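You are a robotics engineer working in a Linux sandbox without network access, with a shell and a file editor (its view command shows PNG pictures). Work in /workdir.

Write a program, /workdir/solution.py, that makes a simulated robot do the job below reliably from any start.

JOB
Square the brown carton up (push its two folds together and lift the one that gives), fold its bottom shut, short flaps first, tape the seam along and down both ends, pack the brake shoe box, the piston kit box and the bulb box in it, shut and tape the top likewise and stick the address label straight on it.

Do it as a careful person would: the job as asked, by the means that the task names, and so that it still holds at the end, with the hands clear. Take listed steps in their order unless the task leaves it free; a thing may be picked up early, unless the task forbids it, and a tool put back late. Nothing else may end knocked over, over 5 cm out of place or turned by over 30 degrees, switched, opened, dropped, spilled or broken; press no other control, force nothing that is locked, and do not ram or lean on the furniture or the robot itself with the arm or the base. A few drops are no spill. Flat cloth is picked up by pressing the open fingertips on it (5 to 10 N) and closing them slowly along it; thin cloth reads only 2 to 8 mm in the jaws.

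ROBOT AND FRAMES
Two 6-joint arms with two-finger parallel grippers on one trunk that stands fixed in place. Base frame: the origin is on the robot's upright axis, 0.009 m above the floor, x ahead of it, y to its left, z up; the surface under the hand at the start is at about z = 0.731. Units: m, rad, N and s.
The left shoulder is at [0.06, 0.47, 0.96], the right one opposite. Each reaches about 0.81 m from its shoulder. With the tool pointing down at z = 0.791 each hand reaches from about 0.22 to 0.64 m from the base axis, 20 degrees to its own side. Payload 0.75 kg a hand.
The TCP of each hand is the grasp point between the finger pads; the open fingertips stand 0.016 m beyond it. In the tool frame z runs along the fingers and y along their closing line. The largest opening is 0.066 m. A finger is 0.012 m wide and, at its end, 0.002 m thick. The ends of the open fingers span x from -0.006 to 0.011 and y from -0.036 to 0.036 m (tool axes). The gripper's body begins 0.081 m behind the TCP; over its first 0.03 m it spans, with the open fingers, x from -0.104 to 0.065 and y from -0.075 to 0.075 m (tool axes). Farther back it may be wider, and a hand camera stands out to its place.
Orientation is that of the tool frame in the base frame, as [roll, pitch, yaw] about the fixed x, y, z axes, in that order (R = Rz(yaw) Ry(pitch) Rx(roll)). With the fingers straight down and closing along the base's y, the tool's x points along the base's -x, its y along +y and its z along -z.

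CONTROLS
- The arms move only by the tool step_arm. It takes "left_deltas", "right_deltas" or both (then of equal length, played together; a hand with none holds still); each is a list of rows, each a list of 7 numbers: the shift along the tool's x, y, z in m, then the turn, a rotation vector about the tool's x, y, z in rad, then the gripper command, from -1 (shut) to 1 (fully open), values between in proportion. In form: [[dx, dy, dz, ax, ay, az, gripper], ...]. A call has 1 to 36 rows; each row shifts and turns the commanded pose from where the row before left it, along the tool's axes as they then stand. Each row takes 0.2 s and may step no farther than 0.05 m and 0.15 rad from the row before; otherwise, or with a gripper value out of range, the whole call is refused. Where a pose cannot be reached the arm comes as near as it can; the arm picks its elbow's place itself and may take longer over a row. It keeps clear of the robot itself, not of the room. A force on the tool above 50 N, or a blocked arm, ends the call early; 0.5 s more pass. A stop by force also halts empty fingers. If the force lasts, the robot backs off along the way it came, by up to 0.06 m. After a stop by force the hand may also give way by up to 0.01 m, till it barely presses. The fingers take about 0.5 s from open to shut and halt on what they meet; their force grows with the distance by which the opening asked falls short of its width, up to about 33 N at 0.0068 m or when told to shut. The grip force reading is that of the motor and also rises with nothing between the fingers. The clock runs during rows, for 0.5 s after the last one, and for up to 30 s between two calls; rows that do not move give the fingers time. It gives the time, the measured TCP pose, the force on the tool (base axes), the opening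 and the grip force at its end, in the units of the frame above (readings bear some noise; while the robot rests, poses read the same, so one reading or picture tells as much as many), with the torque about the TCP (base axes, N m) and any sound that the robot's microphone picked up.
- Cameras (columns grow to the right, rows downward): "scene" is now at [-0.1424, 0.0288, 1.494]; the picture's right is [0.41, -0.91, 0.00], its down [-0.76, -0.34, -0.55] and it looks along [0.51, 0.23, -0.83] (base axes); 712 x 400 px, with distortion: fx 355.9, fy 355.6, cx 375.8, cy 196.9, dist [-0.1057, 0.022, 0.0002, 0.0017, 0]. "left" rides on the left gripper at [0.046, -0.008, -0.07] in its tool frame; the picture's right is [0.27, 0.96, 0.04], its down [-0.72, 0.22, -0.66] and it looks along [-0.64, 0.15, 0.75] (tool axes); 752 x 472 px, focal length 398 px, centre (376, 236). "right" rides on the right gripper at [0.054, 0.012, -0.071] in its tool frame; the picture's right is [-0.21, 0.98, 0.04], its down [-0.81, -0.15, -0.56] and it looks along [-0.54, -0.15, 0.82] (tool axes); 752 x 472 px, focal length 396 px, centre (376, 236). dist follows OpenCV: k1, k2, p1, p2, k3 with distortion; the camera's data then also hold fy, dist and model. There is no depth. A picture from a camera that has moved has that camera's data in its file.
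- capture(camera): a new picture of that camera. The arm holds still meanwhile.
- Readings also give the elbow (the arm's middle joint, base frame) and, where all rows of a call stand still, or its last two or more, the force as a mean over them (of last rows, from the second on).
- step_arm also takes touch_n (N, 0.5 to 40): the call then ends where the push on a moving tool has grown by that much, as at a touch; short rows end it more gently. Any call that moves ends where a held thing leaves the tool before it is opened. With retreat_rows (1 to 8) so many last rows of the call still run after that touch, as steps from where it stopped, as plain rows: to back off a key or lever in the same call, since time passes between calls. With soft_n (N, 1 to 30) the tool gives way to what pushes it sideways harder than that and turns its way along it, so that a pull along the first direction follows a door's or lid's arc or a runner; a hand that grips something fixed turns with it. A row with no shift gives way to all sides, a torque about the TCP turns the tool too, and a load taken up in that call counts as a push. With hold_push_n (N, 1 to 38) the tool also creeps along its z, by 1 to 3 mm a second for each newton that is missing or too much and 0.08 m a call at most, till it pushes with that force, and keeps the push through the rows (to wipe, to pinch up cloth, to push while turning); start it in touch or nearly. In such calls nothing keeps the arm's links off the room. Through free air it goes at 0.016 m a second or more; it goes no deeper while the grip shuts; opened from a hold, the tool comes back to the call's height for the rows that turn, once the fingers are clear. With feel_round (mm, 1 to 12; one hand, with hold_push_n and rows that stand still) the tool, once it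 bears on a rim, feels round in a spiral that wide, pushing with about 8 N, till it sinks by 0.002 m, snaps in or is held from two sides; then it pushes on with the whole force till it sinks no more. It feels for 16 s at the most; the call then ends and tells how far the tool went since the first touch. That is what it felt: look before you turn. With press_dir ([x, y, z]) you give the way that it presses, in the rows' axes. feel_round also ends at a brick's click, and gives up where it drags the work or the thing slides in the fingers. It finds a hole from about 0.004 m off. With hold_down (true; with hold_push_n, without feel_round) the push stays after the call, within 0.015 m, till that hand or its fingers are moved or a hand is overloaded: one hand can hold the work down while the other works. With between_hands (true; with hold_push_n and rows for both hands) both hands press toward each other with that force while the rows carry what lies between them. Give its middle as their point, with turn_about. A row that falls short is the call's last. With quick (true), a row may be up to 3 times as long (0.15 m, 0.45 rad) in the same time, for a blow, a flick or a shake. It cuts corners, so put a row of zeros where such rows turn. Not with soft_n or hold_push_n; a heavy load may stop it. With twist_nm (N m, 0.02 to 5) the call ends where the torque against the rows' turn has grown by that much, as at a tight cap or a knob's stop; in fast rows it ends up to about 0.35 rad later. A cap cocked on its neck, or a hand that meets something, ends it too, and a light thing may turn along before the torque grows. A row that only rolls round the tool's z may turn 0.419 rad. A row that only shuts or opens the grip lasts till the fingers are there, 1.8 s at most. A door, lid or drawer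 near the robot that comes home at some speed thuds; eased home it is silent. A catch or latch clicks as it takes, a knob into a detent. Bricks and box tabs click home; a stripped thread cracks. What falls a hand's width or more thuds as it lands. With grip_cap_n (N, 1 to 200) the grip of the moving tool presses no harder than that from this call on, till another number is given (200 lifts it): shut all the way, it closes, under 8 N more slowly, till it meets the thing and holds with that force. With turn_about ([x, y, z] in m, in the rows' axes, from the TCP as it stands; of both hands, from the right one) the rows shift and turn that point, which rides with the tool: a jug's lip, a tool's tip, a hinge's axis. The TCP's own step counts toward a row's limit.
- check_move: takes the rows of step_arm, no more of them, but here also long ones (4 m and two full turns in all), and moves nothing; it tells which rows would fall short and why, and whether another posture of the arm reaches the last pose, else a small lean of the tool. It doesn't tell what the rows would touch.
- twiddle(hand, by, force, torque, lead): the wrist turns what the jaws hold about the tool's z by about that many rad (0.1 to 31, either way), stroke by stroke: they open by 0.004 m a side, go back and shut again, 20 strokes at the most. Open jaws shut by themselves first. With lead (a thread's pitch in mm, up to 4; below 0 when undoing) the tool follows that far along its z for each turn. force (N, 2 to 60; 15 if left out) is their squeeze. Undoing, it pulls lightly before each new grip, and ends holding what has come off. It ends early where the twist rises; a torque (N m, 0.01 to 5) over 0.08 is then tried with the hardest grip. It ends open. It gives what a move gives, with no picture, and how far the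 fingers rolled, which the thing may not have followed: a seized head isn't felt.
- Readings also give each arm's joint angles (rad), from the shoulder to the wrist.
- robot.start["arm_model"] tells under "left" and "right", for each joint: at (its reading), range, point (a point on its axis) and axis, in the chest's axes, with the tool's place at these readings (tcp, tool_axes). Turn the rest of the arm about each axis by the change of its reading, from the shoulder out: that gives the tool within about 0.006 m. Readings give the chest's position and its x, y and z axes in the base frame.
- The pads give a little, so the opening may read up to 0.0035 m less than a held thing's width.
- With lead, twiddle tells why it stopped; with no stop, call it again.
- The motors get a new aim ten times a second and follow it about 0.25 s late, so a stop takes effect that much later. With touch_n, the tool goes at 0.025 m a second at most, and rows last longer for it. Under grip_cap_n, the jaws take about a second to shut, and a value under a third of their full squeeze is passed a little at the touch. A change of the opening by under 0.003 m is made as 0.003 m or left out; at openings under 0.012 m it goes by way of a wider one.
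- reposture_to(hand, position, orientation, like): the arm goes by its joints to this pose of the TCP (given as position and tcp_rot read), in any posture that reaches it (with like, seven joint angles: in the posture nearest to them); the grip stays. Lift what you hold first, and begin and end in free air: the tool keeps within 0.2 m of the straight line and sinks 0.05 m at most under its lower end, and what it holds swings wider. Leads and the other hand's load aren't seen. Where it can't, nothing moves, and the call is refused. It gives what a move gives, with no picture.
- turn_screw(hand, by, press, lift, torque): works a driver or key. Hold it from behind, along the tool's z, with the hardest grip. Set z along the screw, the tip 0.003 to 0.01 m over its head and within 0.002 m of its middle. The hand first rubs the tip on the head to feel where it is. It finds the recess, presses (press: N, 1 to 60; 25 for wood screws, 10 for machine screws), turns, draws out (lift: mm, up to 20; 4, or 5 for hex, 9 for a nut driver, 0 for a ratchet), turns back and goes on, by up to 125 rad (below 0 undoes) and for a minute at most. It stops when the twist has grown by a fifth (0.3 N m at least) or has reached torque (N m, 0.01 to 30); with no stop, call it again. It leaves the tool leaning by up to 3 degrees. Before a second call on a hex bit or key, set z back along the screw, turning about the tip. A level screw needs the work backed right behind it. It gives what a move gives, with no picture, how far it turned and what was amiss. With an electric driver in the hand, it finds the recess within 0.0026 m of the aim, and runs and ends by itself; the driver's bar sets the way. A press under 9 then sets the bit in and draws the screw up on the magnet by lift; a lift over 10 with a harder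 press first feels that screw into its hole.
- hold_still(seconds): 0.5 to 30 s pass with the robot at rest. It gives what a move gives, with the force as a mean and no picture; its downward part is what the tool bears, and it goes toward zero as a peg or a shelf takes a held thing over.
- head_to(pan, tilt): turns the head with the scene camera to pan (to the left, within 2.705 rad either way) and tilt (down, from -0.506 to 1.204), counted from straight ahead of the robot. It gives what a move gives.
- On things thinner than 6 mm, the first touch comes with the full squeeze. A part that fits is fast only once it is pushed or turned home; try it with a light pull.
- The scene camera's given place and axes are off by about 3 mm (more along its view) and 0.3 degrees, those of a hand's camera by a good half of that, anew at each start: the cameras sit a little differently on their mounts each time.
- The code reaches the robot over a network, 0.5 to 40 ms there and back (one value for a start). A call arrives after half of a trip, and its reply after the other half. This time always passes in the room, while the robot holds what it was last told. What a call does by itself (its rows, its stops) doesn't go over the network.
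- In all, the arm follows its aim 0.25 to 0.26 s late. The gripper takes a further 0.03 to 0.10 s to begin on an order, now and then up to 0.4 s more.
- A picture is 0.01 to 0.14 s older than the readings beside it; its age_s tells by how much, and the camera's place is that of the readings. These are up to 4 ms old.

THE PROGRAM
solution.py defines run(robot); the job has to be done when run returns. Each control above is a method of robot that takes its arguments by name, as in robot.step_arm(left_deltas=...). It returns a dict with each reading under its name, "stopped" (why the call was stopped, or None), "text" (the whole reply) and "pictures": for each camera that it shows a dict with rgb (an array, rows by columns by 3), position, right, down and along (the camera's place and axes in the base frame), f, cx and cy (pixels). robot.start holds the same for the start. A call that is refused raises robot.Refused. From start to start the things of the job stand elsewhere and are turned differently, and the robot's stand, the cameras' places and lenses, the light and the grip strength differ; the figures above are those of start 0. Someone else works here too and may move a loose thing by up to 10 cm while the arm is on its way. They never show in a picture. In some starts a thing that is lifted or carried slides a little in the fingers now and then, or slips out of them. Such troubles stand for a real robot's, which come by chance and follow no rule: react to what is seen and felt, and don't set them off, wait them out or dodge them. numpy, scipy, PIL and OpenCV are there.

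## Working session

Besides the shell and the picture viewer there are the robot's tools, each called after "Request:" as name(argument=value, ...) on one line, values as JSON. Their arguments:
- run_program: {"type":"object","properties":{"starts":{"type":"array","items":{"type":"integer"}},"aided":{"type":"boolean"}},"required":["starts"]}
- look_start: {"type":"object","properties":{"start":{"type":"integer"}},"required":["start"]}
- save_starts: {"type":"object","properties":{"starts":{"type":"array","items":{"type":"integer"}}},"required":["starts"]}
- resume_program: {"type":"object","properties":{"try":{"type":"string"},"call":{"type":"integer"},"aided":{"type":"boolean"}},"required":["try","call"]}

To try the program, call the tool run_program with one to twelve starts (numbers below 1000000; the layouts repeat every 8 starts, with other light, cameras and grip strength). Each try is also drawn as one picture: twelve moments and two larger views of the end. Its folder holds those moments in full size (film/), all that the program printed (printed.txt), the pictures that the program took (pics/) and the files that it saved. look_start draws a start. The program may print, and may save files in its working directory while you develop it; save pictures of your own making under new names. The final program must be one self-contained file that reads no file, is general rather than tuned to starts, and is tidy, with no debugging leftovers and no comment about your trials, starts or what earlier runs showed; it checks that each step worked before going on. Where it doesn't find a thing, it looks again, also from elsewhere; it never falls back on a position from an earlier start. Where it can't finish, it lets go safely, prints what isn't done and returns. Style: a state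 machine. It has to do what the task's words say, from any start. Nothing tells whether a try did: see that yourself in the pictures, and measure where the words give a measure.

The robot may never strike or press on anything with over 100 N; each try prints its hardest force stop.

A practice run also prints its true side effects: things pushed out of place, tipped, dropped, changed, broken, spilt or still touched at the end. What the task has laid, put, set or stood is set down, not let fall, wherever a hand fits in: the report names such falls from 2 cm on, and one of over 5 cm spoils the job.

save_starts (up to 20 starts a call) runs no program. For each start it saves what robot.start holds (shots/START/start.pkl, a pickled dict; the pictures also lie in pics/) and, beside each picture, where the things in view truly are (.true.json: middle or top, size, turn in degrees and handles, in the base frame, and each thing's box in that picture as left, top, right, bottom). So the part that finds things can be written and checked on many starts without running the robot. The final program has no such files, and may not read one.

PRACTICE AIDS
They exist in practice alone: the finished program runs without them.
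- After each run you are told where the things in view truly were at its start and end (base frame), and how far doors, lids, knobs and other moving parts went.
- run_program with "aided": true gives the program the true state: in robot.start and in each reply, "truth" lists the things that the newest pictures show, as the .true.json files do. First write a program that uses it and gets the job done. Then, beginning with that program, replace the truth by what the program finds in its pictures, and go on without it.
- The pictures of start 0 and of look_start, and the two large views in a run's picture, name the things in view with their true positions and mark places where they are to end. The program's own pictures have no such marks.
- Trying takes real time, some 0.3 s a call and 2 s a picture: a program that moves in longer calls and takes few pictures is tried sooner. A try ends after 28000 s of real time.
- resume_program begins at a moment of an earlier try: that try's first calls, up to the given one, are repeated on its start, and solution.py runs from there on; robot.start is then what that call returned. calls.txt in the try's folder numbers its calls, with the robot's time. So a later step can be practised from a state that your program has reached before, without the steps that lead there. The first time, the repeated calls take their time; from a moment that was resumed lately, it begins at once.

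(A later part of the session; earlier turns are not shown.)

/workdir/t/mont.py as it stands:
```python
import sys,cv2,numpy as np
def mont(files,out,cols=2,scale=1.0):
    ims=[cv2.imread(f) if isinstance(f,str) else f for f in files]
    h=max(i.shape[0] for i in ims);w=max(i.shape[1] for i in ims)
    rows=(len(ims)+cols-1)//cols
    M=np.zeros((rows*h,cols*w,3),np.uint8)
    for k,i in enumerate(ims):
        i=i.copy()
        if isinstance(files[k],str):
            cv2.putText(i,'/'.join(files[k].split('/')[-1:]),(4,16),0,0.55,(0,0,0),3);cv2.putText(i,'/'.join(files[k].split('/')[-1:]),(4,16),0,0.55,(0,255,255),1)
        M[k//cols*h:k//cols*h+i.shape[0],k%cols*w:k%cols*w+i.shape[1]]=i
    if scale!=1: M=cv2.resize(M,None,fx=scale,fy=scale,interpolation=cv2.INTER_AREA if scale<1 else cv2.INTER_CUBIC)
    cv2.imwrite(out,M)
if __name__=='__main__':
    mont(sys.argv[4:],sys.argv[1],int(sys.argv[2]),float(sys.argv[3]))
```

Request:
run_program(starts=[20,21,22,23], aided=true)

```text
start 20: the program ran to its end; ended at 668 s after 371 calls; force stops 0; side effects: pa bulb is still touched; picture: runs/090_start20/film.png
truly, at the start (base frame, m): brown carton middle [0.413, -0.099, 0.747], turned -83.0 degrees; brake shoe box middle [0.404, 0.141, 0.767], turned -93.0 degrees; brown carton inside top [0.369, -0.105, 0.824], turned -83.0 degrees; piston kit box middle [0.57, 0.072, 0.769], turned 48.0 degrees; bulb box middle [0.506, 0.171, 0.765], turned 95.0 degrees; address label middle [0.685, 0.166, 0.82], turned -104.0 degrees; brown carton left bottom flap middle [0.324, -0.075, 0.754], turned to 0.0 degrees (shut 90.0, open 0.0); brown carton front bottom flap middle [0.325, -0.11, 0.747], turned to 0.0 degrees (shut 90.0, open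 0.0); brown carton left wall middle [0.408, -0.064, 0.754], turned to 2.0 degrees (shut 90.0, open 0.0); brown carton back bottom flap middle [0.344, -0.259, 0.756], turned to 0.0 degrees (shut 90.0, open 0.0); brown carton back wall middle [0.432, -0.248, 0.756], turned to 178.0 degrees (shut 90.0, open 0.0); brown carton left top flap middle [0.493, -0.054, 0.754], turned to 0.0 degrees (shut 90.0, open 0.0); brown carton front top flap middle [0.501, -0.088, 0.747], turned to 0.0 degrees (shut 90.0, open 0.0); brown carton back top flap middle [0.52, -0.237, 0.756], turned to 0.0 degrees (shut 90.0, open 0.0)
truly, at the end (base frame, m): brown carton middle [0.403, -0.299, 0.798], turned -98.0 degrees; brake shoe box middle [0.35, -0.121, 0.767], turned 12.0 degrees; piston kit box middle [0.57, 0.072, 0.769], turned 48.0 degrees; bulb box middle [0.438, -0.051, 0.985], turned 172.0 degrees; address label middle [0.685, 0.166, 0.82], turned -104.0 degrees; brown carton left top flap middle [0.342, -0.175, 0.883], turned to 0.7 degrees (shut 90.0, open 0.0); brown carton right top flap middle [0.311, -0.396, 0.883], turned to 0.2 degrees (shut 90.0, open 0.0); brown carton front top flap middle [0.402, -0.298, 0.887], turned to 1.2 degrees (shut 90.0, open 0.0); brown carton left wall middle [0.342, -0.174, 0.798], turned to 92.2 degrees (shut 90.0, open 0.0); brown carton back top flap middle [0.251, -0.271, 0.887], turned to 0.0 degrees (shut 90.0, open 0.0); brown carton left bottom flap middle [0.336, -0.212, 0.751], turned to 89.9 degrees (shut 90.0, open 0.0); brown carton right wall middle [0.311, -0.396, 0.798], turned to 92.2 degrees (shut 90.0, open 0.0); brown carton back wall middle [0.251, -0.271, 0.798], turned to 87.8 degrees (shut 90.0, open 0.0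); brown carton front bottom flap middle [0.365, -0.293, 0.747], turned to 90.2 degrees (shut 90.0, open 0.0); brown carton right bottom flap middle [0.318, -0.358, 0.751], turned to 89.9 degrees (shut 90.0, open 0.0); red tape gun middle [0.382, -0.462, 0.774], turned -32.0 degrees
truly, parts that move: brown carton left bottom flap turns from 90 (shut) to 0 (open) degrees: 0 at the start, 0 to 142.6 on the way, 89.9 at the end; brown carton front bottom flap turns from 90 (shut) to 0 (open) degrees: 0 at the start, -0.2 to 90.3 on the way, 90.2 at the end; brown carton left wall turns from 90 (shut) to 0 (open) degrees: 2 at the start, 2 to 135 on the way, 92.2 at the end; brown carton back bottom flap turns from 90 (shut) to 0 (open) degrees: 0 at the start, -0.1 to 90.3 on the way, 90.2 at the end; brown carton back wall turns from 90 (shut) to 0 (open) degrees: 178 at the start, 45 to 178 on the way, 87.8 at the end; brown carton left top flap turns from 90 (shut) to 0 (open) degrees: 0 at the start, 0 to 0.7 on the way, 0.7 at the end; brown carton front top flap turns from 90 (shut) to 0 (open) degrees: 0 at the start, 0 to 4.5 on the way, 1.2 at the end; brown carton back top flap turns from 90 (shut) to 0 (open) degrees: 0 at the start, -2.7 to 0.8 on the way, 0 at the end
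place_box: the left hand cannot reach that far
place_box: the left hand cannot reach that far
place_box: the left hand cannot reach that far

start 21: the program ran to its end; ended at 630 s after 339 calls; force stops 0; side effects: pa carton back bottom is still touched; picture: runs/090_start21/film.png
truly, at the start (base frame, m): brown carton middle [0.446, -0.056, 0.748], turned -101.0 degrees; brake shoe box middle [0.664, 0.099, 0.766], turned 97.0 degrees; brown carton inside top [0.402, -0.047, 0.825], turned -101.0 degrees; piston kit box middle [0.432, 0.139, 0.768], turned 97.0 degrees; bulb box middle [0.569, 0.195, 0.764], turned -89.0 degrees; address label middle [0.741, 0.217, 0.822], turned -128.0 degrees; brown carton front bottom flap middle [0.359, -0.038, 0.748], turned to 0.0 degrees (shut 90.0, open 0.0); brown carton back bottom flap middle [0.329, -0.185, 0.757], turned to 0.0 degrees (shut 90.0, open 0.0); brown carton left bottom flap middle [0.369, -0.005, 0.755], turned to 0.0 degrees (shut 90.0, open 0.0); brown carton left wall middle [0.453, -0.022, 0.755], turned to 2.0 degrees (shut 90.0, open 0.0); brown carton back wall middle [0.416, -0.203, 0.757], turned to 178.0 degrees (shut 90.0, open 0.0); brown carton left top flap middle [0.536, -0.038, 0.755], turned to 0.0 degrees (shut 90.0, open 0.0); brown carton front top flap middle [0.533, -0.074, 0.748], turned to 0.0 degrees (shut 90.0, open 0.0); brown carton back top flap middle [0.503, -0.22, 0.757], turned to 0.0 degrees (shut 90.0, open 0.0)
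truly, at the end (base frame, m): brown carton middle [0.294, -0.001, 0.717], turned -90.0 degrees; brake shoe box middle [0.664, 0.099, 0.766], turned 97.0 degrees; piston kit box middle [0.432, 0.139, 0.768], turned 97.0 degrees; bulb box middle [0.569, 0.195, 0.764], turned -89.0 degrees; address label middle [0.741, 0.217, 0.822], turned -128.0 degrees; brown carton left top flap middle [0.331, 0.124, 0.813], turned to 1.2 degrees (shut 90.0, open 0.0); brown carton right top flap middle [0.331, -0.096, 0.837], turned to 1.3 degrees (shut 90.0, open 0.0); red tape gun middle [0.483, -0.432, 0.776], turned 27.0 degrees; brown carton back top flap middle [0.296, 0.024, 0.893], turned to 0.4 degrees (shut 90.0, open 0.0); brown carton right wall middle [0.257, -0.102, 0.796], turned to 92.1 degrees (shut 90.0, open 0.0); brown carton left wall middle [0.257, 0.12, 0.771], turned to 92.1 degrees (shut 90.0, open 0.0); brown carton back wall middle [0.219, 0.019, 0.85], turned to 87.9 degrees (shut 90.0, open 0.0)
truly, parts that move: brown carton front bottom flap turns from 90 (shut) to 0 (open) degrees: 0 at the start, -0.3 to 90.3 on the way, 90.2 at the end; brown carton back bottom flap turns from 90 (shut) to 0 (open) degrees: 0 at the start, 0 to 90.3 on the way, 90.2 at the end; brown carton left bottom flap turns from 90 (shut) to 0 (open) degrees: 0 at the start, 0 to 142.9 on the way, 89.9 at the end; brown carton left wall turns from 90 (shut) to 0 (open) degrees: 2 at the start, 2 to 135 on the way, 92.1 at the end; brown carton back wall turns from 90 (shut) to 0 (open) degrees: 178 at the start, 45 to 178 on the way, 87.9 at the end; brown carton left top flap turns from 90 (shut) to 0 (open) degrees: 0 at the start, 0 to 2.1 on the way, 1.2 at the end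; brown carton front top flap turns from 90 (shut) to 0 (open) degrees: 0 at the start, -0.1 to 4.3 on the way, 0.5 at the end; brown carton back top flap turns from 90 (shut) to 0 (open) degrees: 0 at the start, -1.5 to 0.4 on the way, 0.4 at the end
set_upright: the carton has not turned over
set_upright: the carton is not to be seen as it should stand
set_upright: the carton is not to be seen as it should stand

start 22: the program ran to its end; ended at 644 s after 361 calls; force stops 0; side effects: none; picture: runs/090_start22/film.png
truly, at the start (base frame, m): brake shoe box middle [0.476, 0.147, 0.758], turned 62.0 degrees; brown carton inside top [0.408, -0.094, 0.814], turned -105.0 degrees; piston kit box middle [0.391, 0.169, 0.759], turned 65.0 degrees; bulb box middle [0.555, 0.093, 0.756], turned -115.0 degrees; address label middle [0.657, 0.089, 0.81], turned -105.0 degrees; brown carton back bottom flap middle [0.327, -0.227, 0.746], turned to 0.0 degrees (shut 90.0, open 0.0); brown carton back wall middle [0.413, -0.25, 0.746], turned to 178.0 degrees (shut 90.0, open 0.0); brown carton front bottom flap middle [0.365, -0.082, 0.737], turned to 0.0 degrees (shut 90.0, open 0.0); brown carton left bottom flap middle [0.378, -0.049, 0.744], turned to 0.0 degrees (shut 90.0, open 0.0); brown carton left wall middle [0.46, -0.071, 0.744], turned to 2.0 degrees (shut 90.0, open 0.0); brown carton back top flap middle [0.499, -0.272, 0.746], turned to 0.0 degrees (shut 90.0, open 0.0); brown carton front top flap middle [0.537, -0.127, 0.737], turned to 0.0 degrees (shut 90.0, open 0.0); brown carton left top flap middle [0.542, -0.092, 0.744], turned to 0.0 degrees (shut 90.0, open 0.0); red tape gun middle [0.411, -0.478, 0.764], turned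 -29.0 degrees; carton leaflet middle [0.716, -0.252, 0.868], turned -105.0 degrees
truly, at the end (base frame, m): brown carton middle [0.456, -0.036, 0.788], turned -99.0 degrees; brake shoe box middle [0.394, 0.041, 0.765], turned 169.0 degrees; piston kit box middle [0.395, -0.09, 0.767], turned 171.0 degrees; bulb box middle [0.555, 0.093, 0.756], turned -115.0 degrees; address label middle [0.657, 0.089, 0.81], turned -105.0 degrees; brown carton right top flap middle [0.364, -0.132, 0.873], turned to 0.1 degrees (shut 90.0, open 0.0); brown carton left top flap middle [0.397, 0.089, 0.873], turned to -0.0 degrees (shut 90.0, open 0.0); red tape gun middle [0.411, -0.478, 0.764], turned -29.0 degrees; brown carton right wall middle [0.363, -0.132, 0.788], turned to 92.2 degrees (shut 90.0, open 0.0); brown carton front top flap middle [0.456, -0.036, 0.877], turned to 0.4 degrees (shut 90.0, open 0.0); brown carton back top flap middle [0.306, -0.007, 0.877], turned to 1.2 degrees (shut 90.0, open 0.0); brown carton left wall middle [0.397, 0.089, 0.788], turned to 92.2 degrees (shut 90.0, open 0.0)
truly, parts that move: brown carton back bottom flap turns from 90 (shut) to 0 (open) degrees: 0 at the start, 0 to 90.3 on the way, 90.2 at the end; brown carton back wall turns from 90 (shut) to 0 (open) degrees: 178 at the start, 45 to 178 on the way, 87.8 at the end; brown carton front bottom flap turns from 90 (shut) to 0 (open) degrees: 0 at the start, -0.6 to 90.3 on the way, 90.2 at the end; brown carton left bottom flap turns from 90 (shut) to 0 (open) degrees: 0 at the start, 0 to 142 on the way, 89.9 at the end; brown carton left wall turns from 90 (shut) to 0 (open) degrees: 2 at the start, 2 to 135 on the way, 92.2 at the end; brown carton back top flap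 turns from 90 (shut) to 0 (open) degrees: 0 at the start, -2 to 2.3 on the way, 1.2 at the end; brown carton front top flap turns from 90 (shut) to 0 (open) degrees: 0 at the start, -0.4 to 5 on the way, 0.4 at the end; brown carton left top flap turns from 90 (shut) to 0 (open) degrees: 0 at the start, 0 to 0 on the way, -0 at the end
place_box: the brake shoe box is not in the carton
pick_box: the brake shoe box is not to be seen as it should stand
pick_box: the brake shoe box is not to be seen as it should stand

start 23: the program ran to its end; ended at 251 s after 143 calls; force stops 0; side effects: none; picture: runs/090_start23/film.png
truly, at the start (base frame, m): brown carton middle [0.45, -0.101, 0.735], turned -104.0 degrees; brake shoe box middle [0.383, 0.111, 0.753], turned -89.0 degrees; brown carton inside top [0.406, -0.091, 0.812], turned -104.0 degrees; piston kit box middle [0.535, 0.115, 0.755], turned 61.0 degrees; bulb box middle [0.459, 0.134, 0.751], turned 67.0 degrees; address label middle [0.654, 0.095, 0.808], turned -104.0 degrees; brown carton back bottom flap middle [0.327, -0.225, 0.744], turned to 0.0 degrees (shut 90.0, open 0.0); brown carton left bottom flap middle [0.376, -0.047, 0.742], turned to 0.0 degrees (shut 90.0, open 0.0); brown carton front bottom flap middle [0.363, -0.08, 0.735], turned to 0.0 degrees (shut 90.0, open 0.0); brown carton back wall middle [0.413, -0.247, 0.744], turned to 178.0 degrees (shut 90.0, open 0.0); brown carton left wall middle [0.458, -0.067, 0.742], turned to 2.0 degrees (shut 90.0, open 0.0); brown carton back top flap middle [0.499, -0.269, 0.744], turned to 0.0 degrees (shut 90.0, open 0.0); brown carton front top flap middle [0.536, -0.123, 0.735], turned to 0.0 degrees (shut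 90.0, open 0.0); brown carton left top flap middle [0.54, -0.088, 0.742], turned to 0.0 degrees (shut 90.0, open 0.0); label feeder middle [0.679, 0.088, 0.771], turned -104.0 degrees
truly, at the end (base frame, m): brown carton middle [0.441, -0.131, 0.86], turned -27.0 degrees; brake shoe box middle [0.383, 0.111, 0.753], turned -89.0 degrees; brown carton inside top [0.475, -0.062, 0.904], turned -27.0 degrees; piston kit box middle [0.535, 0.115, 0.755], turned 61.0 degrees; bulb box middle [0.459, 0.134, 0.751], turned 67.0 degrees; address label middle [0.654, 0.095, 0.808], turned -104.0 degrees; brown carton front bottom flap middle [0.441, -0.132, 0.948], turned to -1.3 degrees (shut 90.0, open 0.0); brown carton left bottom flap middle [0.4, -0.031, 0.945], turned to 1.4 degrees (shut 90.0, open 0.0); brown carton right bottom flap middle [0.599, -0.131, 0.945], turned to 1.0 degrees (shut 90.0, open 0.0); red tape gun middle [0.411, -0.521, 0.762], turned -113.0 degrees; brown carton left wall middle [0.4, -0.03, 0.86], turned to 66.5 degrees (shut 90.0, open 0.0); brown carton front top flap middle [0.441, -0.132, 0.771], turned to -1.2 degrees (shut 90.0, open 0.0); brown carton back bottom flap middle [0.558, -0.031, 0.948], turned to -0.8 degrees (shut 90.0, open 0.0); brown carton right wall middle [0.599, -0.131, 0.86], turned to 66.5 degrees (shut 90.0, open 0.0)
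truly, parts that move: brown carton back bottom flap turns from 90 (shut) to 0 (open) degrees: 0 at the start, -0.8 to 0 on the way, -0.8 at the end; brown carton left bottom flap turns from 90 (shut) to 0 (open) degrees: 0 at the start, 0 to 5.5 on the way, 1.4 at the end; brown carton front bottom flap turns from 90 (shut) to 0 (open) degrees: 0 at the start, -1.3 to 0.4 on the way, -1.3 at the end; brown carton back wall turns from 90 (shut) to 0 (open) degrees: 178 at the start, 45 to 178 on the way, 113.5 at the end; brown carton left wall turns from 90 (shut) to 0 (open) degrees: 2 at the start, 2 to 135 on the way, 66.5 at the end; brown carton back top flap turns from 90 (shut) to 0 (open) degrees: 0 at the start, 0 to 0.9 on the way, 0.9 at the end; brown carton front top flap turns from 90 (shut) to 0 (open) degrees: 0 at the start, -1.4 to 0.6 on the way, -1.2 at the end; brown carton left top flap turns from 90 (shut) to 0 (open) degrees: 0 at the start, 0 to 0 on the way, -0 at the end
fold_short: a short flap is jammed
fold_short: the right hand cannot reach that far
fold_short: the right hand cannot reach that far
```

```bash
cd /workdir && cat runs/090_start23/log.txt | cut -c1-260
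```

```text
== 0 survey call 0 t=0
shares 96,96,99,98,95,97,93,80,84,86,83,81,99,96,68,96
  [16] look tape (412,-498,761,-112) by(-50,28,-112)  0.91 l(331,355,1118) lag(-1,0,0) F(8,-4,4) w66 r(330,-352,1120) lag(0,0,0) F(0,0,-4) w66 | sq2
  [17] look brake(380,109,732,-89) by(-101,-15,-89) 55 0.96 | sq2
  [18] look pisto(535,114,732,62) by(53,-10,62) 54 0.98 | sq2
  [19] look bulb (459,132,732,67) by(-23,8,67) 55 0.97 | sq2
  [20] look label(650,94,807,-14) by(19,-60,-14)  1.00 | sq2
== 1 square call 45 t=70
  [22] look carto(431,-176,738,-104) by(0,0,0) 2,3,0,0,1,2 0.96 | sq2
{'left': (0, 0.053), 'right': (-0.01, 0.036)} 0.06
  [23] look carto(431,-176,739,-104) by(-1,0,0) 2,3,1,0,1,2 0.96 l(481,16,833) lag(-2,1,-4) F(-15,13,1) w53 r(373,-367,826) lag(0,0,1) F(2,0,6) w36 | sq2 confirm
  [24] up l(480,15,751) lag(-31,-34,9) F(21,2,-2) w53 r(377,-353,785) lag(0,14,5) F(-6,-18,-6) w36 | sq13
  [25] 80 l(466,-40,760) lag(-6,-6,3) F(2,2,2) w53 r(391,-301,898) lag(-3,2,-3) F(-7,-7,5) w36 | sq82 bro(431,-157,742)-104/4
  [26] 102 l(465,-38,757) lag(0,-2,2) F(-1,1,1) w53 r(406,-241,900) lag(-2,0,-6) F(-7,-5,5) w36 | sq105 bro(430,-158,743)-104/4 0.001728821105941268
  [27] off l(466,-25,750) lag(2,-3,9) F(12,-11,-8) w53 | sq102 bro(429,-161,735)-104/0
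  [28] gone l(517,164,954) lag(-1,1,5) F(2,-1,-5) w53 | sq102 bro(429,-161,735)-104/0
  [29] 136 r(428,-167,860) lag(-3,0,-8) F(-9,-10,7) w36 | sq135 bro(433,-163,735)-104/0
== 2 check_square call 69 t=119
  [30] look carto(435,-122,810,-104) by(2,49,0) 81,4,4,0,6,2 0.77 l(331,350,1120) lag(-1,0,0) F(9,-3,4) w53 r(330,-351,1121) lag(0,1,-1) F(1,0,-6) w36 | sq80 bro(441,-107,735)-104/0
== 3 stand call 70 t=119
  [31] look carto(435,-122,810,-104) by(0,0,0) 80,4,4,0,5,2 0.77 | sq80 bro(441,-107,735)-104/0
  [32] look carto(435,-122,810,-104) by(0,0,0) 81,4,4,0,6,2 0.76 l(463,47,954) lag(0,-1,-4) F(-8,5,2) w43 r(382,-285,949) lag(1,1,1) F(2,-1,4) w43 | sq80 bro(441,-107,735)-104/0 confirm
   squeezed l(455,7,857) lag(-18,-17,0) F(1,17,-3) w43 r(394,-246,851) lag(-4,8,3) F(-5,-15,-7) w43 |
  [33] lifted l(453,8,866) lag(-15,-17,14) F(15,7,-7) w43 r(393,-246,872) lag(-2,8,4) F(2,-14,-8) w43 | sq78 bro(441,-103,752)-104/3
  [34] moved l(395,35,894) lag(-4,-7,5) F(-2,10,5) w43 r(487,-211,893) lag(-11,16,-1) F(-4,-14,3) w43 | sq78 bro(332,-106,877)-69/89
  [35] look carto(407,-94,858,-68) by(-27,28,36) 76,-1,3,3,-2,1 0.89 l(330,350,1121) lag(0,0,-1) F(2,-1,-5) w43 r(329,-351,1120) lag(1,1,0) F(7,3,4) w43 | sq76 bro(332,-104,860)-68/90
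== 4 true_up call 90 t=161
  [36] look carto(408,-94,858,-68) by(1,0,0) 76,-1,3,3,-2,1 0.89 | sq76 bro(332,-104,860)-68/90
  [37] true l(359,25,877) lag(-1,-2,1) F(-4,9,-3) w66 r(455,-217,871) lag(-4,12,5) F(5,-8,-4) w66 | sq91 bro(338,-123,860)-69/90
== 5 fold_short call 104 t=190
  [38] look carto(410,-95,858,-67) by(2,-1,1) 87,0,3,3,-2,1 0.90 l(330,350,1120) lag(0,0,0) F(2,-2,-4) w66 r(328,-350,1120) lag(2,0,0) F(7,2,4) w66 | sq88 bro(338,-120,860)-67/90
  [39] 35 l(378,2,951) lag(1,-1,-1) F(-4,7,2) w0 r(460,-180,947) lag(1,1,3) F(10,2,-3) w0 | sq66 bro(402,-123,860)-34/90
  [40] 65 l(384,-16,936) lag(1,1,-3) F(-5,10,0) w0 r(454,-165,932) lag(0,1,2) F(12,4,-2) w0 | sq66 bro(423,-133,860)-29/90
  [41] 100 l(389,-22,911) lag(0,1,-3) F(-6,11,-2) w0 r(452,-161,909) lag(1,1,1) F(1,0,3) w0 | sq66 bro(437,-132,860)-27/90
  [42] 142 l(388,-16,905) lag(-1,7,-23) F(-6,10,11) w0 r(462,-169,901) lag(-3,-4,-18) F(-3,-1,20) w0 | sq66 bl5 bro(441,-131,860)-27/90
  [43] TROUBLE a short flap is jammed | sq66 bl5 bro(441,-131,860)-27/90
== 6 recover call 119 t=213
== 7 fold_short call 130 t=238
  [44] look carto(502,-82,858,-26) by(92,13,41) 66,-5,4,1,-1,-2 0.90 l(329,352,1119) lag(1,-2,1) F(5,-2,0) w66 r(329,-351,1120) lag(1,1,0) F(8,2,3) w0 | sq66 bro(441,-131,860)-27/90
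  [45] TROUBLE the right hand cannot reach that far | sq66 bro(441,-131,860)-27/90
== 8 recover call 132 t=238
== 9 fold_short call 141 t=251
  [46] look carto(502,-81,858,-26) by(0,0,0) 66,-5,4,1,-1,-2 0.89 l(330,349,1119) lag(0,1,1) F(7,-3,5) w66 r(329,-351,1120) lag(1,1,0) F(7,3,6) w0 | sq66 bro(441,-131,860)-27/90
  [47] TROUBLE the right hand cannot reach that far | sq66 bro(441,-131,860)-27/90
== 10 recover call 143 t=251
```

```bash
cd /workdir && sed -n '/take_gun/,$p' runs/090_start20/log.txt | cut -c1-420
```

```text
== 9 take_gun call 171 t=310
  [54] look tape (386,-447,775,-46) by(0,0,0)  0.96 r(330,-350,1122) lag(0,0,-2) F(1,1,-4) w0 | sq92 bb90 bf90 bl90 br90 tb-3 tf4 bro(337,-143,872)-57/90
  [55] look tape (386,-444,775,-46) by(0,3,0)  0.83 r(345,-429,873) lag(0,0,1) F(1,2,5) w34 | sq92 bb90 bf90 bl90 br90 tb-3 bro(337,-143,872)-57/90 confirm
   around r(344,-426,782) lag(2,0,2) F(1,-1,4) w34 |
== 10 right_gun call 179 t=327
  [56] look carto(400,-103,872,-57) by(-5,-2,0) 92,89,91,95,90,6 0.97 r(391,-473,1052) lag(0,0,4) F(2,0,-10) w22 | sq92 bb90 bf90 bl90 br90 tb-3 bro(337,-143,872)-57/90 droop3
  [57] beside r(467,-242,1050) lag(-1,2,11) F(14,2,-2) w22 | sq92 bb90 bf90 bl90 br90 tb-3 tf4 bro(337,-143,872)-57/90 droop4
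  [58] righted r(467,-243,1055) lag(0,2,8) F(-1,-2,-2) w22 | sq92 bb90 bf90 bl90 br90 tb-3 tf4 bro(337,-143,872)-57/90 droop1
== 11 tape call 187 t=340
  [59] look carto(400,-103,872,-57) by(0,0,0) 92,89,92,99,90,6 0.97 r(480,-257,1147) lag(-2,-1,10) F(0,1,-9) w22 | sq92 bb90 bf90 bl90 br90 tb-3 tf4 bro(337,-143,872)-57/90 droop1
  [60] ready r(545,-341,1086) lag(-1,2,10) F(10,2,-7) w22 | sq92 bb90 bf90 bl90 br90 tb-3 tf4 bro(337,-143,872)-57/90 droop1
  [61] hold l(404,23,937) lag(-1,3,-27) F(4,-1,24) w0 r(472,-232,1105) lag(1,1,-4) F(7,3,-1) w22 | sq92 bb90 bf90 bl90 tf3 bro(335,-140,872)-57/90 droop0
  [62] end r(254,108,995) lag(7,-2,5) F(-3,5,0) w22 | sq92 bb90 bf90 bl90 bro(338,-141,872)-56/90 droop1
  roll 142,-41>1,0,-2 126,-41>1,-2,-5r 126,-22>-2,-1,-7r 126,-2>-6,-1,-6r 124,20>-9,0,0 110,19>-3,0,-1 103,12>-1,-2,0r 70,12>0,-1,0r 0,12>1,1,1rr -60,12>2,0,2rr -105,12>1,-1,2r -130,10>-3,-4,-7 -130,-15>-1,1,3 -126,-16>4,0,0r -126,-36>7,0,2r -126,-54>9,0,2 -126,-53>5,0,2! -152,-50>6,-2,-4! -166,60>7,1,-2s 100,100>6,1,-1
== 12 put_gun call 218 t=403
== 13 check_tape call 225 t=425
  [63] look carto(401,-98,872,-56) by(1,5,1) 92,85,94,97,90,2 0.93 l(329,351,1121) lag(1,-1,-1) F(9,-4,4) w0 r(330,-351,1121) lag(0,1,-1) F(0,-1,-4) w34 | sq92 bb90 bf90 bl90 bro(338,-139,872)-56/90
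  tape 37,37,37,37,36,36,38,36,36,36,36,36,36,37,36,36,36,36,36,36,36,36,36,37,36,35,36,35,36,36,37,36,35,36,36,37
  tape 39,39,40,41,41
  tape 68,65,63,64,65
== 14 tip_over call 231 t=432
  [67] look carto(401,-98,872,-56) by(0,0,0) 92,85,94,96,90,2 0.94 l(329,351,1122) lag(1,-1,-2) F(2,-2,-3) w66 r(330,-350,1121) lag(0,0,-1) F(2,0,-5) w66 | sq92 bb90 bf90 bl90 br90 bro(338,-139,872)-56/90
  [68] look carto(401,-98,872,-56) by(0,0,0) 92,85,94,95,90,2 0.92 l(277,23,976) lag(-1,0,0) F(1,-2,5) w43 r(470,-258,973) lag(-4,-1,3) F(-6,1,1) w43 | sq92 bb90 bf90 bl90 br90 bro(338,-139,872)-56/90 confirm
   squeezed l(300,-10,879) lag(1,-4,5) F(-9,16,-4) w43 r(442,-227,873) lag(-9,15,3) F(14,-13,-7) w43 |
  [69] lifted l(301,-10,898) lag(-1,-5,8) F(-5,6,-8) w43 r(442,-228,893) lag(-9,16,5) F(14,-12,-7) w43 | sq92 bb90 bf90 bl90 br90 bro(339,-137,893)-57/90
  [70] moved l(378,50,885) lag(-8,-10,5) F(-8,16,3) w43 r(389,-209,884) lag(-1,9,3) F(0,-13,4) w43 | sq92 bb90 bf90 bl90 br90 bro(381,-79,923)-87/178
  [71] look carto(381,-77,825,-87) by(-21,21,-31) 91,95,94,96,90,2 0.91 l(330,350,1121) lag(0,0,-1) F(-1,-1,-6) w43 r(330,-350,1122) lag(0,0,-2) F(0,-1,-4) w43 | sq92 bb90 bf90 br90 bro(380,-77,901)-86/180
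== 15 set_upright call 255 t=478
  [72] look carto(381,-77,825,-87) by(0,0,0) 92,103,94,96,90,2 0.91 | sq92 bb90 bf90 br90 bro(380,-77,901)-86/180
  [73] look carto(381,-77,825,-87) by(0,0,0) 92,109,94,96,90,2 0.91 l(339,91,962) lag(0,0,0) F(3,-2,5) w43 r(355,-248,961) lag(1,0,2) F(1,1,4) w43 | sq92 bb90 bf90 bl90 br90 bro(380,-77,901)-86/180 confirm
   squeezed l(339,51,862) lag(-8,-9,6) F(-3,17,-6) w43 r(355,-208,866) lag(-9,7,-2) F(3,-13,-5) w43 |
  [74] lifted l(338,51,880) lag(-6,-8,10) F(5,8,-11) w43 r(352,-208,885) lag(-7,7,1) F(3,-12,-7) w43 | sq92 bb90 bf90 bl90 br90 bro(378,-74,921)-86/178
  [75] moved l(346,73,856) lag(-1,-6,6) F(-10,15,6) w43 r(395,-182,856) lag(-9,11,1) F(-4,-14,3) w43 | sq92 bb90 bf90 bl90 br90 bro(407,-45,821)-79/90
  [76] look carto(333,-59,799,-79) by(-48,18,8) 93,103,94,85,90,3 0.88 l(330,351,1120) lag(0,-1,0) F(0,-1,-6) w43 r(330,-351,1121) lag(0,1,-1) F(1,0,-4) w43 | sq92 br90 bro(408,-45,798)-79/90
== 16 pick_box call 279 t=522
  [77] look carto(333,-60,799,-79) by(0,0,0) 87,0,1,3,2,89 0.90 | sq92 bro(408,-45,798)-79/90
  [78] look brake(408,138,746,-93) by(0,1,0) 60 0.94 | sq92 bro(408,-45,798)-79/90
  [79] look pisto(576,67,746,47) by(0,1,0) 59 0.98 | sq92 bro(408,-45,798)-79/90
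  [80] look bulb (512,167,746,94) by(0,0,-1) 59 0.98 | sq92 bro(408,-45,798)-79/90
room 0.0015873255807172942 0.07645790683507515
  [81] look brake(406,137,746,-93) by(-2,-1,0) 60 0.84 l(397,159,867) lag(0,-1,-2) F(3,-1,3) w66 | sq92 bro(408,-45,798)-79/90 confirm
   around l(404,120,786) lag(0,-1,-1) F(-6,6,3) w66 |
  [82] grip l(405,119,785) lag(-1,0,-1) F(-5,6,3) w59 | sq92 bro(408,-45,798)-79/90
  [83] lifted l(397,135,840) lag(4,-3,11) F(5,-5,-11) w57 | sq92 bro(408,-45,798)-79/90
== 17 place_box call 291 t=535
  [84] look carto(333,-60,799,-79) by(0,-1,0) 87,0,1,3,6,88 0.94 | sq92 bro(408,-45,798)-79/90
  [85] look carto(333,-60,799,-79) by(0,0,0) 87,0,1,3,8,87 0.94 l(358,203,1001) lag(1,-1,7) F(8,-8,-5) w57 | sq92 bro(408,-45,798)-79/90 confirm
  [86] over l(355,-52,1001) lag(2,-1,7) F(-8,21,-11) w57 | sq92 bro(407,-207,798)-82/90
  [87] down l(369,-109,806) lag(0,0,-5) F(1,-1,6) w57 | sq92 bro(403,-299,798)-98/90
  shows [0.055 0.118 0.144]
== 18 pick_box call 304 t=561
  [89] look carto(327,-289,799,-98) by(-6,-229,-19) 87,0,1,3,1,87 0.81 l(328,350,1121) lag(2,0,-1) F(0,0,-6) w66 | sq92 bro(403,-299,798)-98/90
  [90] look bulb (512,167,746,94) by(0,0,0) 60 0.99 | sq92 bro(403,-299,798)-98/90
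  [91] look pisto(575,66,746,47) by(0,-1,0) 59 0.98 | sq92 bro(403,-299,798)-98/90
room 0.06038363165972359 0.05549753187401816
  [92] look bulb (508,171,746,94) by(-4,3,0) 59 0.96 l(510,209,863) lag(-1,-1,-2) F(-5,1,3) w56 | sq92 bro(403,-299,798)-98/90 confirm
   around l(507,175,782) lag(0,-1,-1) F(-10,6,4) w56 |
  [93] grip l(508,174,782) lag(0,0,-2) F(-10,5,2) w39 | sq92 bro(403,-299,798)-98/90
  [94] lifted l(506,187,842) lag(2,-1,5) F(-2,0,-6) w39 | sq92 bro(403,-299,798)-98/90
== 19 place_box call 315 t=574
  [95] look carto(327,-289,799,-98) by(0,0,0) 87,0,1,4,0,87 0.80 | sq92 bro(403,-299,798)-98/90
  [96] look carto(327,-289,799,-98) by(0,0,0) 87,-1,1,3,0,86 0.80 l(437,-49,1004) lag(1,-1,-2) F(-11,18,-7) w39 | sq92 bro(403,-299,798)-98/90 confirm
  [97] TROUBLE the left hand cannot reach that far | sq92 bro(403,-299,798)-98/90
== 20 recover call 319 t=580
== 21 pick_box call 330 t=605
  [98] look carto(327,-289,799,-98) by(0,0,0) 87,0,1,3,0,86 0.80 l(330,351,1121) lag(0,-1,-1) F(0,-1,-1) w66 r(329,-350,1121) lag(1,0,-1) F(8,3,5) w43 | sq92 bro(403,-299,798)-98/90
  [99] look bulb (512,169,746,94) by(0,1,0) 60 0.98 | sq92 bro(403,-299,798)-98/90
  [100] look pisto(575,66,746,47) by(0,0,0) 59 0.98 | sq92 bro(403,-299,798)-98/90
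room 0.061036455209739014 0.0556377162071643
  [101] look bulb (509,172,746,94) by(-3,3,0) 59 0.96 l(508,210,863) lag(1,-1,-2) F(-9,3,2) w56 | sq92 bro(403,-299,798)-98/90 confirm
   around l(508,175,782) lag(1,-1,-1) F(-7,4,3) w56 |
  [102] grip l(508,174,782) lag(0,1,-2) F(-8,5,3) w39 | sq92 bro(403,-299,798)-98/90
  [103] lifted l(505,188,843) lag(2,-1,4) F(-2,0,-7) w39 | sq92 bro(403,-299,798)-98/90
== 22 place_box call 341 t=619
  [104] look carto(327,-289,799,-98) by(0,0,0) 87,-1,1,4,1,86 0.79 | sq92 bro(403,-299,798)-98/90
  [105] look carto(327,-289,799,-98) by(0,0,0) 87,-1,1,3,1,85 0.80 l(436,-50,1004) lag(1,0,-2) F(5,-8,4) w39 | sq92 bro(403,-299,798)-98/90 confirm
  [106] TROUBLE the left hand cannot reach that far | sq92 bro(403,-299,798)-98/90
== 23 recover call 345 t=624
== 24 pick_box call 356 t=650
  [107] look carto(327,-289,799,-98) by(0,0,0) 87,-1,1,3,0,85 0.78 l(328,350,1122) lag(2,0,-2) F(0,0,0) w66 r(330,-350,1121) lag(0,0,-1) F(8,2,5) w43 | sq92 bro(403,-299,798)-98/90
  [108] look bulb (511,171,746,94) by(-1,2,0) 60 0.98 | sq92 bro(403,-299,798)-98/90
  [109] look pisto(575,66,746,47) by(0,0,0) 59 0.98 | sq92 bro(403,-299,798)-98/90
room 0.06357720269837333 0.055529973242346715
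  [110] look bulb (507,174,746,94) by(-4,3,0) 59 0.97 l(506,212,863) lag(2,-1,-1) F(-11,4,1) w56 | sq92 bro(403,-299,798)-98/90 confirm
   around l(505,177,781) lag(2,-1,-1) F(-10,6,3) w56 |
  [111] grip l(507,176,782) lag(0,0,-1) F(-5,3,2) w39 | sq92 bro(403,-299,798)-98/90
  [112] lifted l(502,190,842) lag(4,-1,5) F(-3,0,-6) w39 | sq92 bro(403,-299,798)-98/90
== 25 place_box call 367 t=663
  [113] look carto(327,-289,799,-98) by(0,0,0) 87,-2,1,4,0,85 0.79 | sq92 bro(403,-299,798)-98/90
  [114] look carto(327,-289,799,-98) by(0,0,0) 87,-1,1,3,1,84 0.80 l(436,-48,1002) lag(2,-2,0) F(-4,8,-3) w39 | sq92 bro(403,-299,798)-98/90 confirm
  [115] TROUBLE the left hand cannot reach that far | sq92 bro(403,-299,798)-98/90
== 26 recover call 371 t=668
```

```bash
cd /workdir && sed -n '/== 13/,$p' runs/090_start21/log.txt | cut -c1-300; echo; sed -n '/== 13/,$p' runs/090_start22/log.txt | cut -c1-260; python3 t/v.py -r 090_start20 -i=82,83,84,85,86,87 -n 3 -s 0.7
```

```text
== 13 check_tape call 227 t=443
  [63] look carto(405,-84,872,-58) by(2,6,1) 91,84,95,95,90,2 0.98 l(329,350,1120) lag(1,0,0) F(7,-4,5) w0 r(330,-350,1121) lag(0,0,-1) F(1,0,-5) w34 | sq92 bb90 bf90 bl90 bro(343,-130,873)-59/90
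  tape 34,34,34,34,34,34,34,34,34,33,33,33,34,34,34,34,34,34,33,33,33,33,34,33,34,34,34,34,34,34,34,34,34,34,34,35
  tape 44,44,45,45,43
  tape 68,68,70,69,68
== 14 tip_over call 233 t=450
  [67] look carto(405,-84,872,-58) by(0,0,0) 91,84,96,96,90,2 0.97 l(328,349,1121) lag(2,1,-1) F(0,-1,-5) w66 r(330,-350,1120) lag(0,0,0) F(0,-1,-6) w66 | sq92 bb90 bf90 bl90 br90 bro(343,-130,873)-59/90
  [68] look carto(405,-84,872,-58) by(0,0,0) 92,84,97,97,90,2 0.98 l(284,41,975) lag(0,0,1) F(3,-2,5) w43 r(464,-248,976) lag(0,1,-1) F(-7,1,1) w43 | sq92 bb90 bf90 bl90 br90 bro(343,-130,873)-59/90 confirm
   squeezed l(307,8,877) lag(-1,-6,7) F(-6,15,-6) w43 r(440,-214,873) lag(-9,14,3) F(8,-11,-6) w43 |
  [69] lifted l(306,7,899) lag(0,-4,7) F(-4,3,-8) w43 r(442,-214,892) lag(-10,14,6) F(17,-10,-8) w43 | sq92 bb90 bf90 bl90 br90 bro(342,-128,894)-58/90
  [70] moved l(377,51,885) lag(-7,-10,5) F(-7,17,4) w43 r(391,-209,885) lag(-3,9,1) F(2,-11,3) w43 | sq92 bb90 bf90 bl90 br90 bro(385,-84,924)-88/179
  [71] look carto(383,-76,825,-88) by(-22,8,-30) 91,95,96,96,90,2 0.95 l(329,350,1122) lag(1,0,-2) F(1,0,-5) w43 r(330,-350,1120) lag(0,0,0) F(0,0,-6) w43 | sq92 bb90 bf90 br90 bro(385,-84,902)-88/180
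== 15 set_upright call 257 t=496
  [72] look carto(383,-76,825,-88) by(0,0,0) 91,105,96,96,90,2 0.95 | sq92 bb90 bf90 br90 bro(385,-84,902)-88/180
  [73] look carto(383,-76,825,-88) by(0,0,0) 91,113,96,96,90,2 0.95 l(344,93,962) lag(0,0,0) F(2,-2,4) w43 r(357,-247,962) lag(-1,-1,0) F(2,2,2) w43 | sq92 bb90 bf90 bl90 br90 bro(385,-84,902)-88/180 confirm
   squeezed l(345,52,863) lag(-9,-9,5) F(-4,17,-3) w43 r(357,-208,864) lag(-11,8,-1) F(-1,-16,-3) w43 |
  [74] lifted l(343,52,880) lag(-8,-9,9) F(5,8,-11) w43 r(354,-207,884) lag(-7,8,2) F(7,-12,-9) w43 | sq92 bb90 bf90 bl90 br90 bro(383,-79,923)-87/178
  [75] moved l(441,100,857) lag(-9,-13,2) F(-8,17,4) w43 r(403,-157,855) lag(-8,11,4) F(-8,-18,4) w43 | sq92 bb90 bf90 bl90 br90 bro(464,-39,822)-99/91
  [76] look carto(433,-26,825,-99) by(49,51,-11) 91,109,96,96,90,2 0.81 l(330,351,1121) lag(0,-1,-1) F(1,0,-6) w43 r(329,-350,1120) lag(1,0,0) F(0,0,-6) w43 | sq92 br90 bro(462,-39,799)-99/90
  [77] TROUBLE the carton has not turned over | sq92 br90 bro(462,-39,799)-99/90
== 16 recover call 282 t=540
== 17 set_upright call 291 t=554
  [78] look carto(432,-25,825,-99) by(-1,0,0) 91,50,88,53,88,2 0.82 l(329,351,1122) lag(1,-1,-2) F(8,-2,6) w66 r(330,-349,1121) lag(0,-1,-1) F(8,4,6) w43 | sq92 bro(462,-39,799)-99/90
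  [79] look carto(432,-25,825,-99) by(0,0,0) 91,53,88,53,88,2 0.83 l(426,149,963) lag(0,-1,-1) F(1,-2,3) w43 r(372,-190,962) lag(0,1,0) F(2,2,4) w43 | sq92 bb90 bf90 bl90 br90 bro(462,-39,799)-99/90 confirm
   squeezed l(418,107,863) lag(-11,-12,1) F(0,16,-4) w43 r(377,-148,861) lag(-5,9,5) F(-7,-17,-5) w43 |
  [80] lifted l(417,107,881) lag(-10,-12,5) F(10,9,-8) w43 r(376,-148,882) lag(-5,8,6) F(3,-9,-10) w43 | sq92 bb90 bf90 bl90 br90 bro(460,-36,819)-99/90
  [81] moved l(426,102,905) lag(-11,-14,2) F(-6,18,3) w43 r(382,-154,902) lag(-3,7,5) F(-9,-16,4) w43 | sq92 bf90 bl90 br90 bro(344,-19,840)-100/2
  [82] look carto(315,24,825,-87) by(-117,50,12) 84,50,88,53,88,2 0.29 l(331,350,1121) lag(-1,0,-1) F(1,0,-5) w43 r(328,-350,1121) lag(2,0,-1) F(2,0,-5) w43 | sq92 bro(294,-1,717)-90/30
  [83] look carto(323,29,825,-82) by(-109,54,17) 87,50,88,53,88,2 0.24 | sq92 bro(294,-1,717)-90/30
  [84] look carto(320,39,825,-80) by(-112,64,19) 95,50,88,53,88,2 0.29 | sq92 bro(294,-1,717)-90/30
  [85] TROUBLE the carton is not to be seen as it should stand | sq92 bro(294,-1,717)-90/30
== 18 recover call 322 t=609
== 19 set_upright call 331 t=621
  [86] look carto(315,24,825,-87) by(-117,50,12) 83,50,88,50,88,2 0.30 l(329,350,1121) lag(1,0,-1) F(7,-3,6) w66 r(329,-350,1121) lag(1,0,-1) F(8,4,7) w43 | sq92 bro(294,-1,717)-90/30
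  [87] look carto(324,30,825,-81) by(-108,55,18) 89,50,88,50,88,2 0.26 | sq92 bro(294,-1,717)-90/30
  [88] look carto(315,25,825,-86) by(-117,51,13) 84,50,88,50,88,2 0.31 | sq92 bro(294,-1,717)-90/30
  [89] TROUBLE the carton is not to be seen as it should stand | sq92 bro(294,-1,717)-90/30
== 20 recover call 339 t=630

== 13 check_tape call 221 t=429
  [61] look carto(409,-85,860,-66) by(2,7,0) 91,84,95,94,90,3 0.92 l(330,349,1120) lag(0,1,0) F(8,-4,4) w0 r(330,-351,1122) lag(0,1,-2) F(1,1,-4) w34 | sq92 bb90 bf90 bl90 bro(334,-121,862)-66/90
  tape 45,45,44,44,44,44,45,44,44,44,44,44,44,44,44,44,44,44,43,44,44,44,44,44,43,43,43,44,43,43,43,42,43,43,44,44
  tape 52,53,52,52,52
  tape 66,66,67,65,65
== 14 tip_over call 227 t=437
  [65] look carto(409,-85,860,-66) by(0,0,0) 91,84,96,95,90,3 0.92 l(329,350,1120) lag(1,0,0) F(2,-1,-5) w66 r(330,-351,1120) lag(0,1,0) F(2,-1,-5) w66 | sq92 bb90 bf90 bl90 br90 bro(334,-121,862)-66/90
  [66] look carto(410,-85,860,-66) by(0,0,0) 91,84,97,96,90,3 0.90 l(308,57,963) lag(-1,-1,0) F(1,-2,4) w43 r(444,-254,965) lag(1,-1,-2) F(0,1,3) w43 | sq92 bb90 bf90 bl90 br90 bro(334,-121,862)-66/90 confirm
   squeezed l(323,19,866) lag(-2,-6,6) F(-5,15,-3) w43 r(428,-220,863) lag(-10,15,1) F(15,-13,-6) w42 |
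  [67] lifted l(323,18,885) lag(-2,-6,9) F(-3,9,-9) w43 r(428,-220,881) lag(-9,14,5) F(15,-13,-9) w42 | sq92 bb90 bf90 bl90 br90 bro(334,-119,881)-67/90
  [68] moved l(380,24,873) lag(-10,-10,5) F(-7,20,4) w43 r(391,-236,872) lag(-3,10,2) F(1,-15,3) w42 | sq92 bb90 bf90 bl90 br90 bro(377,-110,910)-88/180
  [69] look carto(384,-103,813,-87) by(-25,-18,-21) 91,95,96,95,90,3 0.92 l(330,349,1121) lag(0,1,-1) F(0,1,-5) w43 r(331,-351,1122) lag(-1,1,-2) F(1,0,-5) w43 | sq92 bb90 bf90 br90 bro(378,-110,891)-88/180
== 15 set_upright call 251 t=481
  [70] look carto(384,-103,813,-87) by(0,0,0) 91,104,96,95,90,3 0.93 | sq92 bb90 bf90 br90 bro(378,-110,891)-88/180
  [71] look carto(384,-103,813,-87) by(0,0,0) 91,112,96,95,90,3 0.93 l(343,66,949) lag(0,-1,1) F(2,-2,4) w43 r(359,-275,951) lag(0,0,-1) F(2,2,4) w43 | sq92 bb90 bf90 bl90 br90 bro(378,-110,891)-88/180 confirm
   squeezed l(345,25,850) lag(-10,-9,6) F(-1,16,-4) w43 r(358,-235,853) lag(-10,8,-2) F(0,-14,-5) w43 |
  [72] lifted l(343,26,866) lag(-8,-9,12) F(4,11,-11) w43 r(356,-234,871) lag(-7,8,2) F(6,-13,-10) w43 | sq92 bb90 bf90 bl90 br90 bro(376,-105,909)-87/178
  [73] moved l(441,100,845) lag(-9,-13,2) F(-8,17,5) w43 r(401,-157,845) lag(-6,12,2) F(-6,-18,6) w43 | sq92 bb90 bf90 bl90 br90 bro(455,-39,809)-98/90
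  [74] look carto(388,-21,786,-98) by(4,82,-11) 92,104,96,87,90,4 0.83 l(332,348,1122) lag(-2,2,-2) F(2,-1,-4) w43 r(330,-349,1120) lag(0,-1,0) F(1,0,-4) w43 | sq92 bro(456,-38,788)-99/90
== 16 pick_box call 275 t=525
  [75] look carto(389,-21,786,-98) by(0,0,0) 87,0,1,4,2,89 0.84 | sq92 bro(456,-38,788)-99/90
  [76] look brake(493,165,734,67) by(10,24,4) 54 0.93 | sq92 bro(456,-38,788)-99/90
  [77] look pisto(398,170,734,65) by(0,0,0) 61 0.97 | sq92 bro(456,-38,788)-99/90
  [78] look bulb (562,96,734,-113) by(1,-1,2) 62 0.94 | sq92 bro(456,-38,788)-99/90
room 0.013846327064175637 0.07434762783961522
  [79] look pisto(397,168,734,66) by(-1,-2,1) 62 0.68 l(414,207,858) lag(1,-1,0) F(1,1,3) w66 | sq92 bro(456,-38,788)-99/90 confirm
   around l(399,170,777) lag(-1,0,-1) F(-4,3,3) w66 |
  [80] grip l(399,169,777) lag(-1,1,-1) F(-8,5,3) w59 | sq92 bro(456,-38,788)-99/90
  [81] lifted l(402,182,838) lag(1,0,5) F(-1,0,-8) w59 | sq92 bro(456,-38,788)-99/90
== 17 place_box call 287 t=540
  [82] look carto(389,-21,786,-98) by(0,0,0) 87,0,0,4,2,89 0.91 | sq92 bro(456,-38,788)-99/90
  [83] look carto(388,-21,786,-98) by(0,-1,0) 87,0,1,4,1,88 0.87 l(499,220,994) lag(0,-1,6) F(2,-1,-5) w59 | sq92 bro(456,-38,788)-99/90 confirm
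  [84] over l(413,-21,999) lag(1,-1,1) F(-9,14,-6) w59 | sq92 bro(456,-38,788)-99/90
  [85] down l(407,-79,798) lag(-1,0,-5) F(0,0,6) w59 | sq92 bro(456,-39,788)-99/90
  shows [0.033 0.112 0.134]
== 18 pick_box call 300 t=565
  [87] look carto(388,-18,786,-98) by(0,2,0) 88,0,1,4,1,88 0.89 l(327,351,1119) lag(3,-1,1) F(6,-2,2) w66 | sq92 bro(456,-36,788)-99/90
  [88] look brake(484,158,734,63) by(-10,-8,-4) 60 0.96 | sq92 bro(456,-36,788)-99/90
  [89] look bulb (563,97,734,-112) by(1,0,0) 62 0.95 | sq92 bro(456,-36,788)-99/90
room 0.007613962586441879 0.07781563416719157
  [90] look brake(482,148,734,62) by(-2,-9,-1) 60 0.84 l(476,183,853) lag(1,1,-1) F(-6,4,2) w66 | sq92 bro(456,-36,788)-99/90 confirm
   around l(473,135,778) lag(0,-2,-6) F(-11,10,11) w66 |
  [91] grip l(474,134,778) lag(-1,-1,-6) F(-10,9,9) w63 | sq92 bro(456,-36,788)-99/90
  [92] lifted l(469,149,829) lag(4,-3,10) F(2,-1,-7) w63 | sq92 bro(456,-36,788)-99/90
== 19 place_box call 311 t=578
  [93] look carto(388,-18,786,-98) by(0,0,0) 88,0,1,4,1,88 0.89 | sq92 bro(456,-36,788)-99/90
  [94] look carto(388,-18,786,-98) by(0,0,0) 88,0,1,4,2,87 0.88 l(500,222,991) lag(-1,-1,5) F(10,-6,-2) w63 | sq92 bro(456,-36,788)-99/90 confirm
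  [95] over l(414,-19,996) lag(0,0,0) F(-8,14,-5) w63 | sq92 bro(456,-36,788)-99/90
  [96] down l(423,33,796) lag(-1,-1,-8) F(-4,8,7) w63 | sq92 bro(456,-36,788)-99/90
  shows [-0.078  0.034  0.061]
  [98] TROUBLE the brake shoe box is not in the carton l(330,351,1124) lag(0,-1,-4) F(4,-2,-2) w66 | sq92 bro(456,-36,788)-99/90
== 20 recover call 325 t=604
== 21 pick_box call 334 t=616
  [99] look carto(388,-19,786,-98) by(0,0,0) 88,0,1,3,2,87 0.88 l(328,351,1121) lag(2,-1,-1) F(8,-3,5) w66 r(331,-350,1121) lag(-1,0,-1) F(8,4,5) w43 | sq92 bro(456,-36,788)-99/90
  [100] look brake(583,332,734,-176) by(99,174,121) 69 0.54 | sq92 bro(456,-36,788)-99/90
  [101] look brake(517,261,734,-68) by(33,104,-131) 62 0.58 | sq92 bro(456,-36,788)-99/90
  [102] look brake(570,333,734,167) by(87,176,104) 67 0.62 | sq92 bro(456,-36,788)-99/90
  [103] TROUBLE the brake shoe box is not to be seen as it should stand | sq92 bro(456,-36,788)-99/90
== 22 recover call 343 t=624
== 23 pick_box call 352 t=636
  [104] look carto(388,-18,786,-98) by(0,0,0) 88,0,1,3,2,87 0.89 l(327,351,1120) lag(3,-1,0) F(8,-4,5) w66 r(329,-349,1120) lag(1,-1,0) F(7,2,3) w43 | sq92 bro(456,-36,788)-99/90
  [105] look brake(598,327,734,168) by(114,170,105) 60 0.57 | sq92 bro(456,-36,788)-99/90
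  [106] look brake(607,331,734,172) by(123,174,109) 59 0.59 | sq92 bro(456,-36,788)-99/90
  [107] look brake(577,335,734,170) by(93,177,107) 68 0.59 | sq92 bro(456,-36,788)-99/90
  [108] TROUBLE the brake shoe box is not to be seen as it should stand | sq92 bro(456,-36,788)-99/90
== 24 recover call 361 t=644
```

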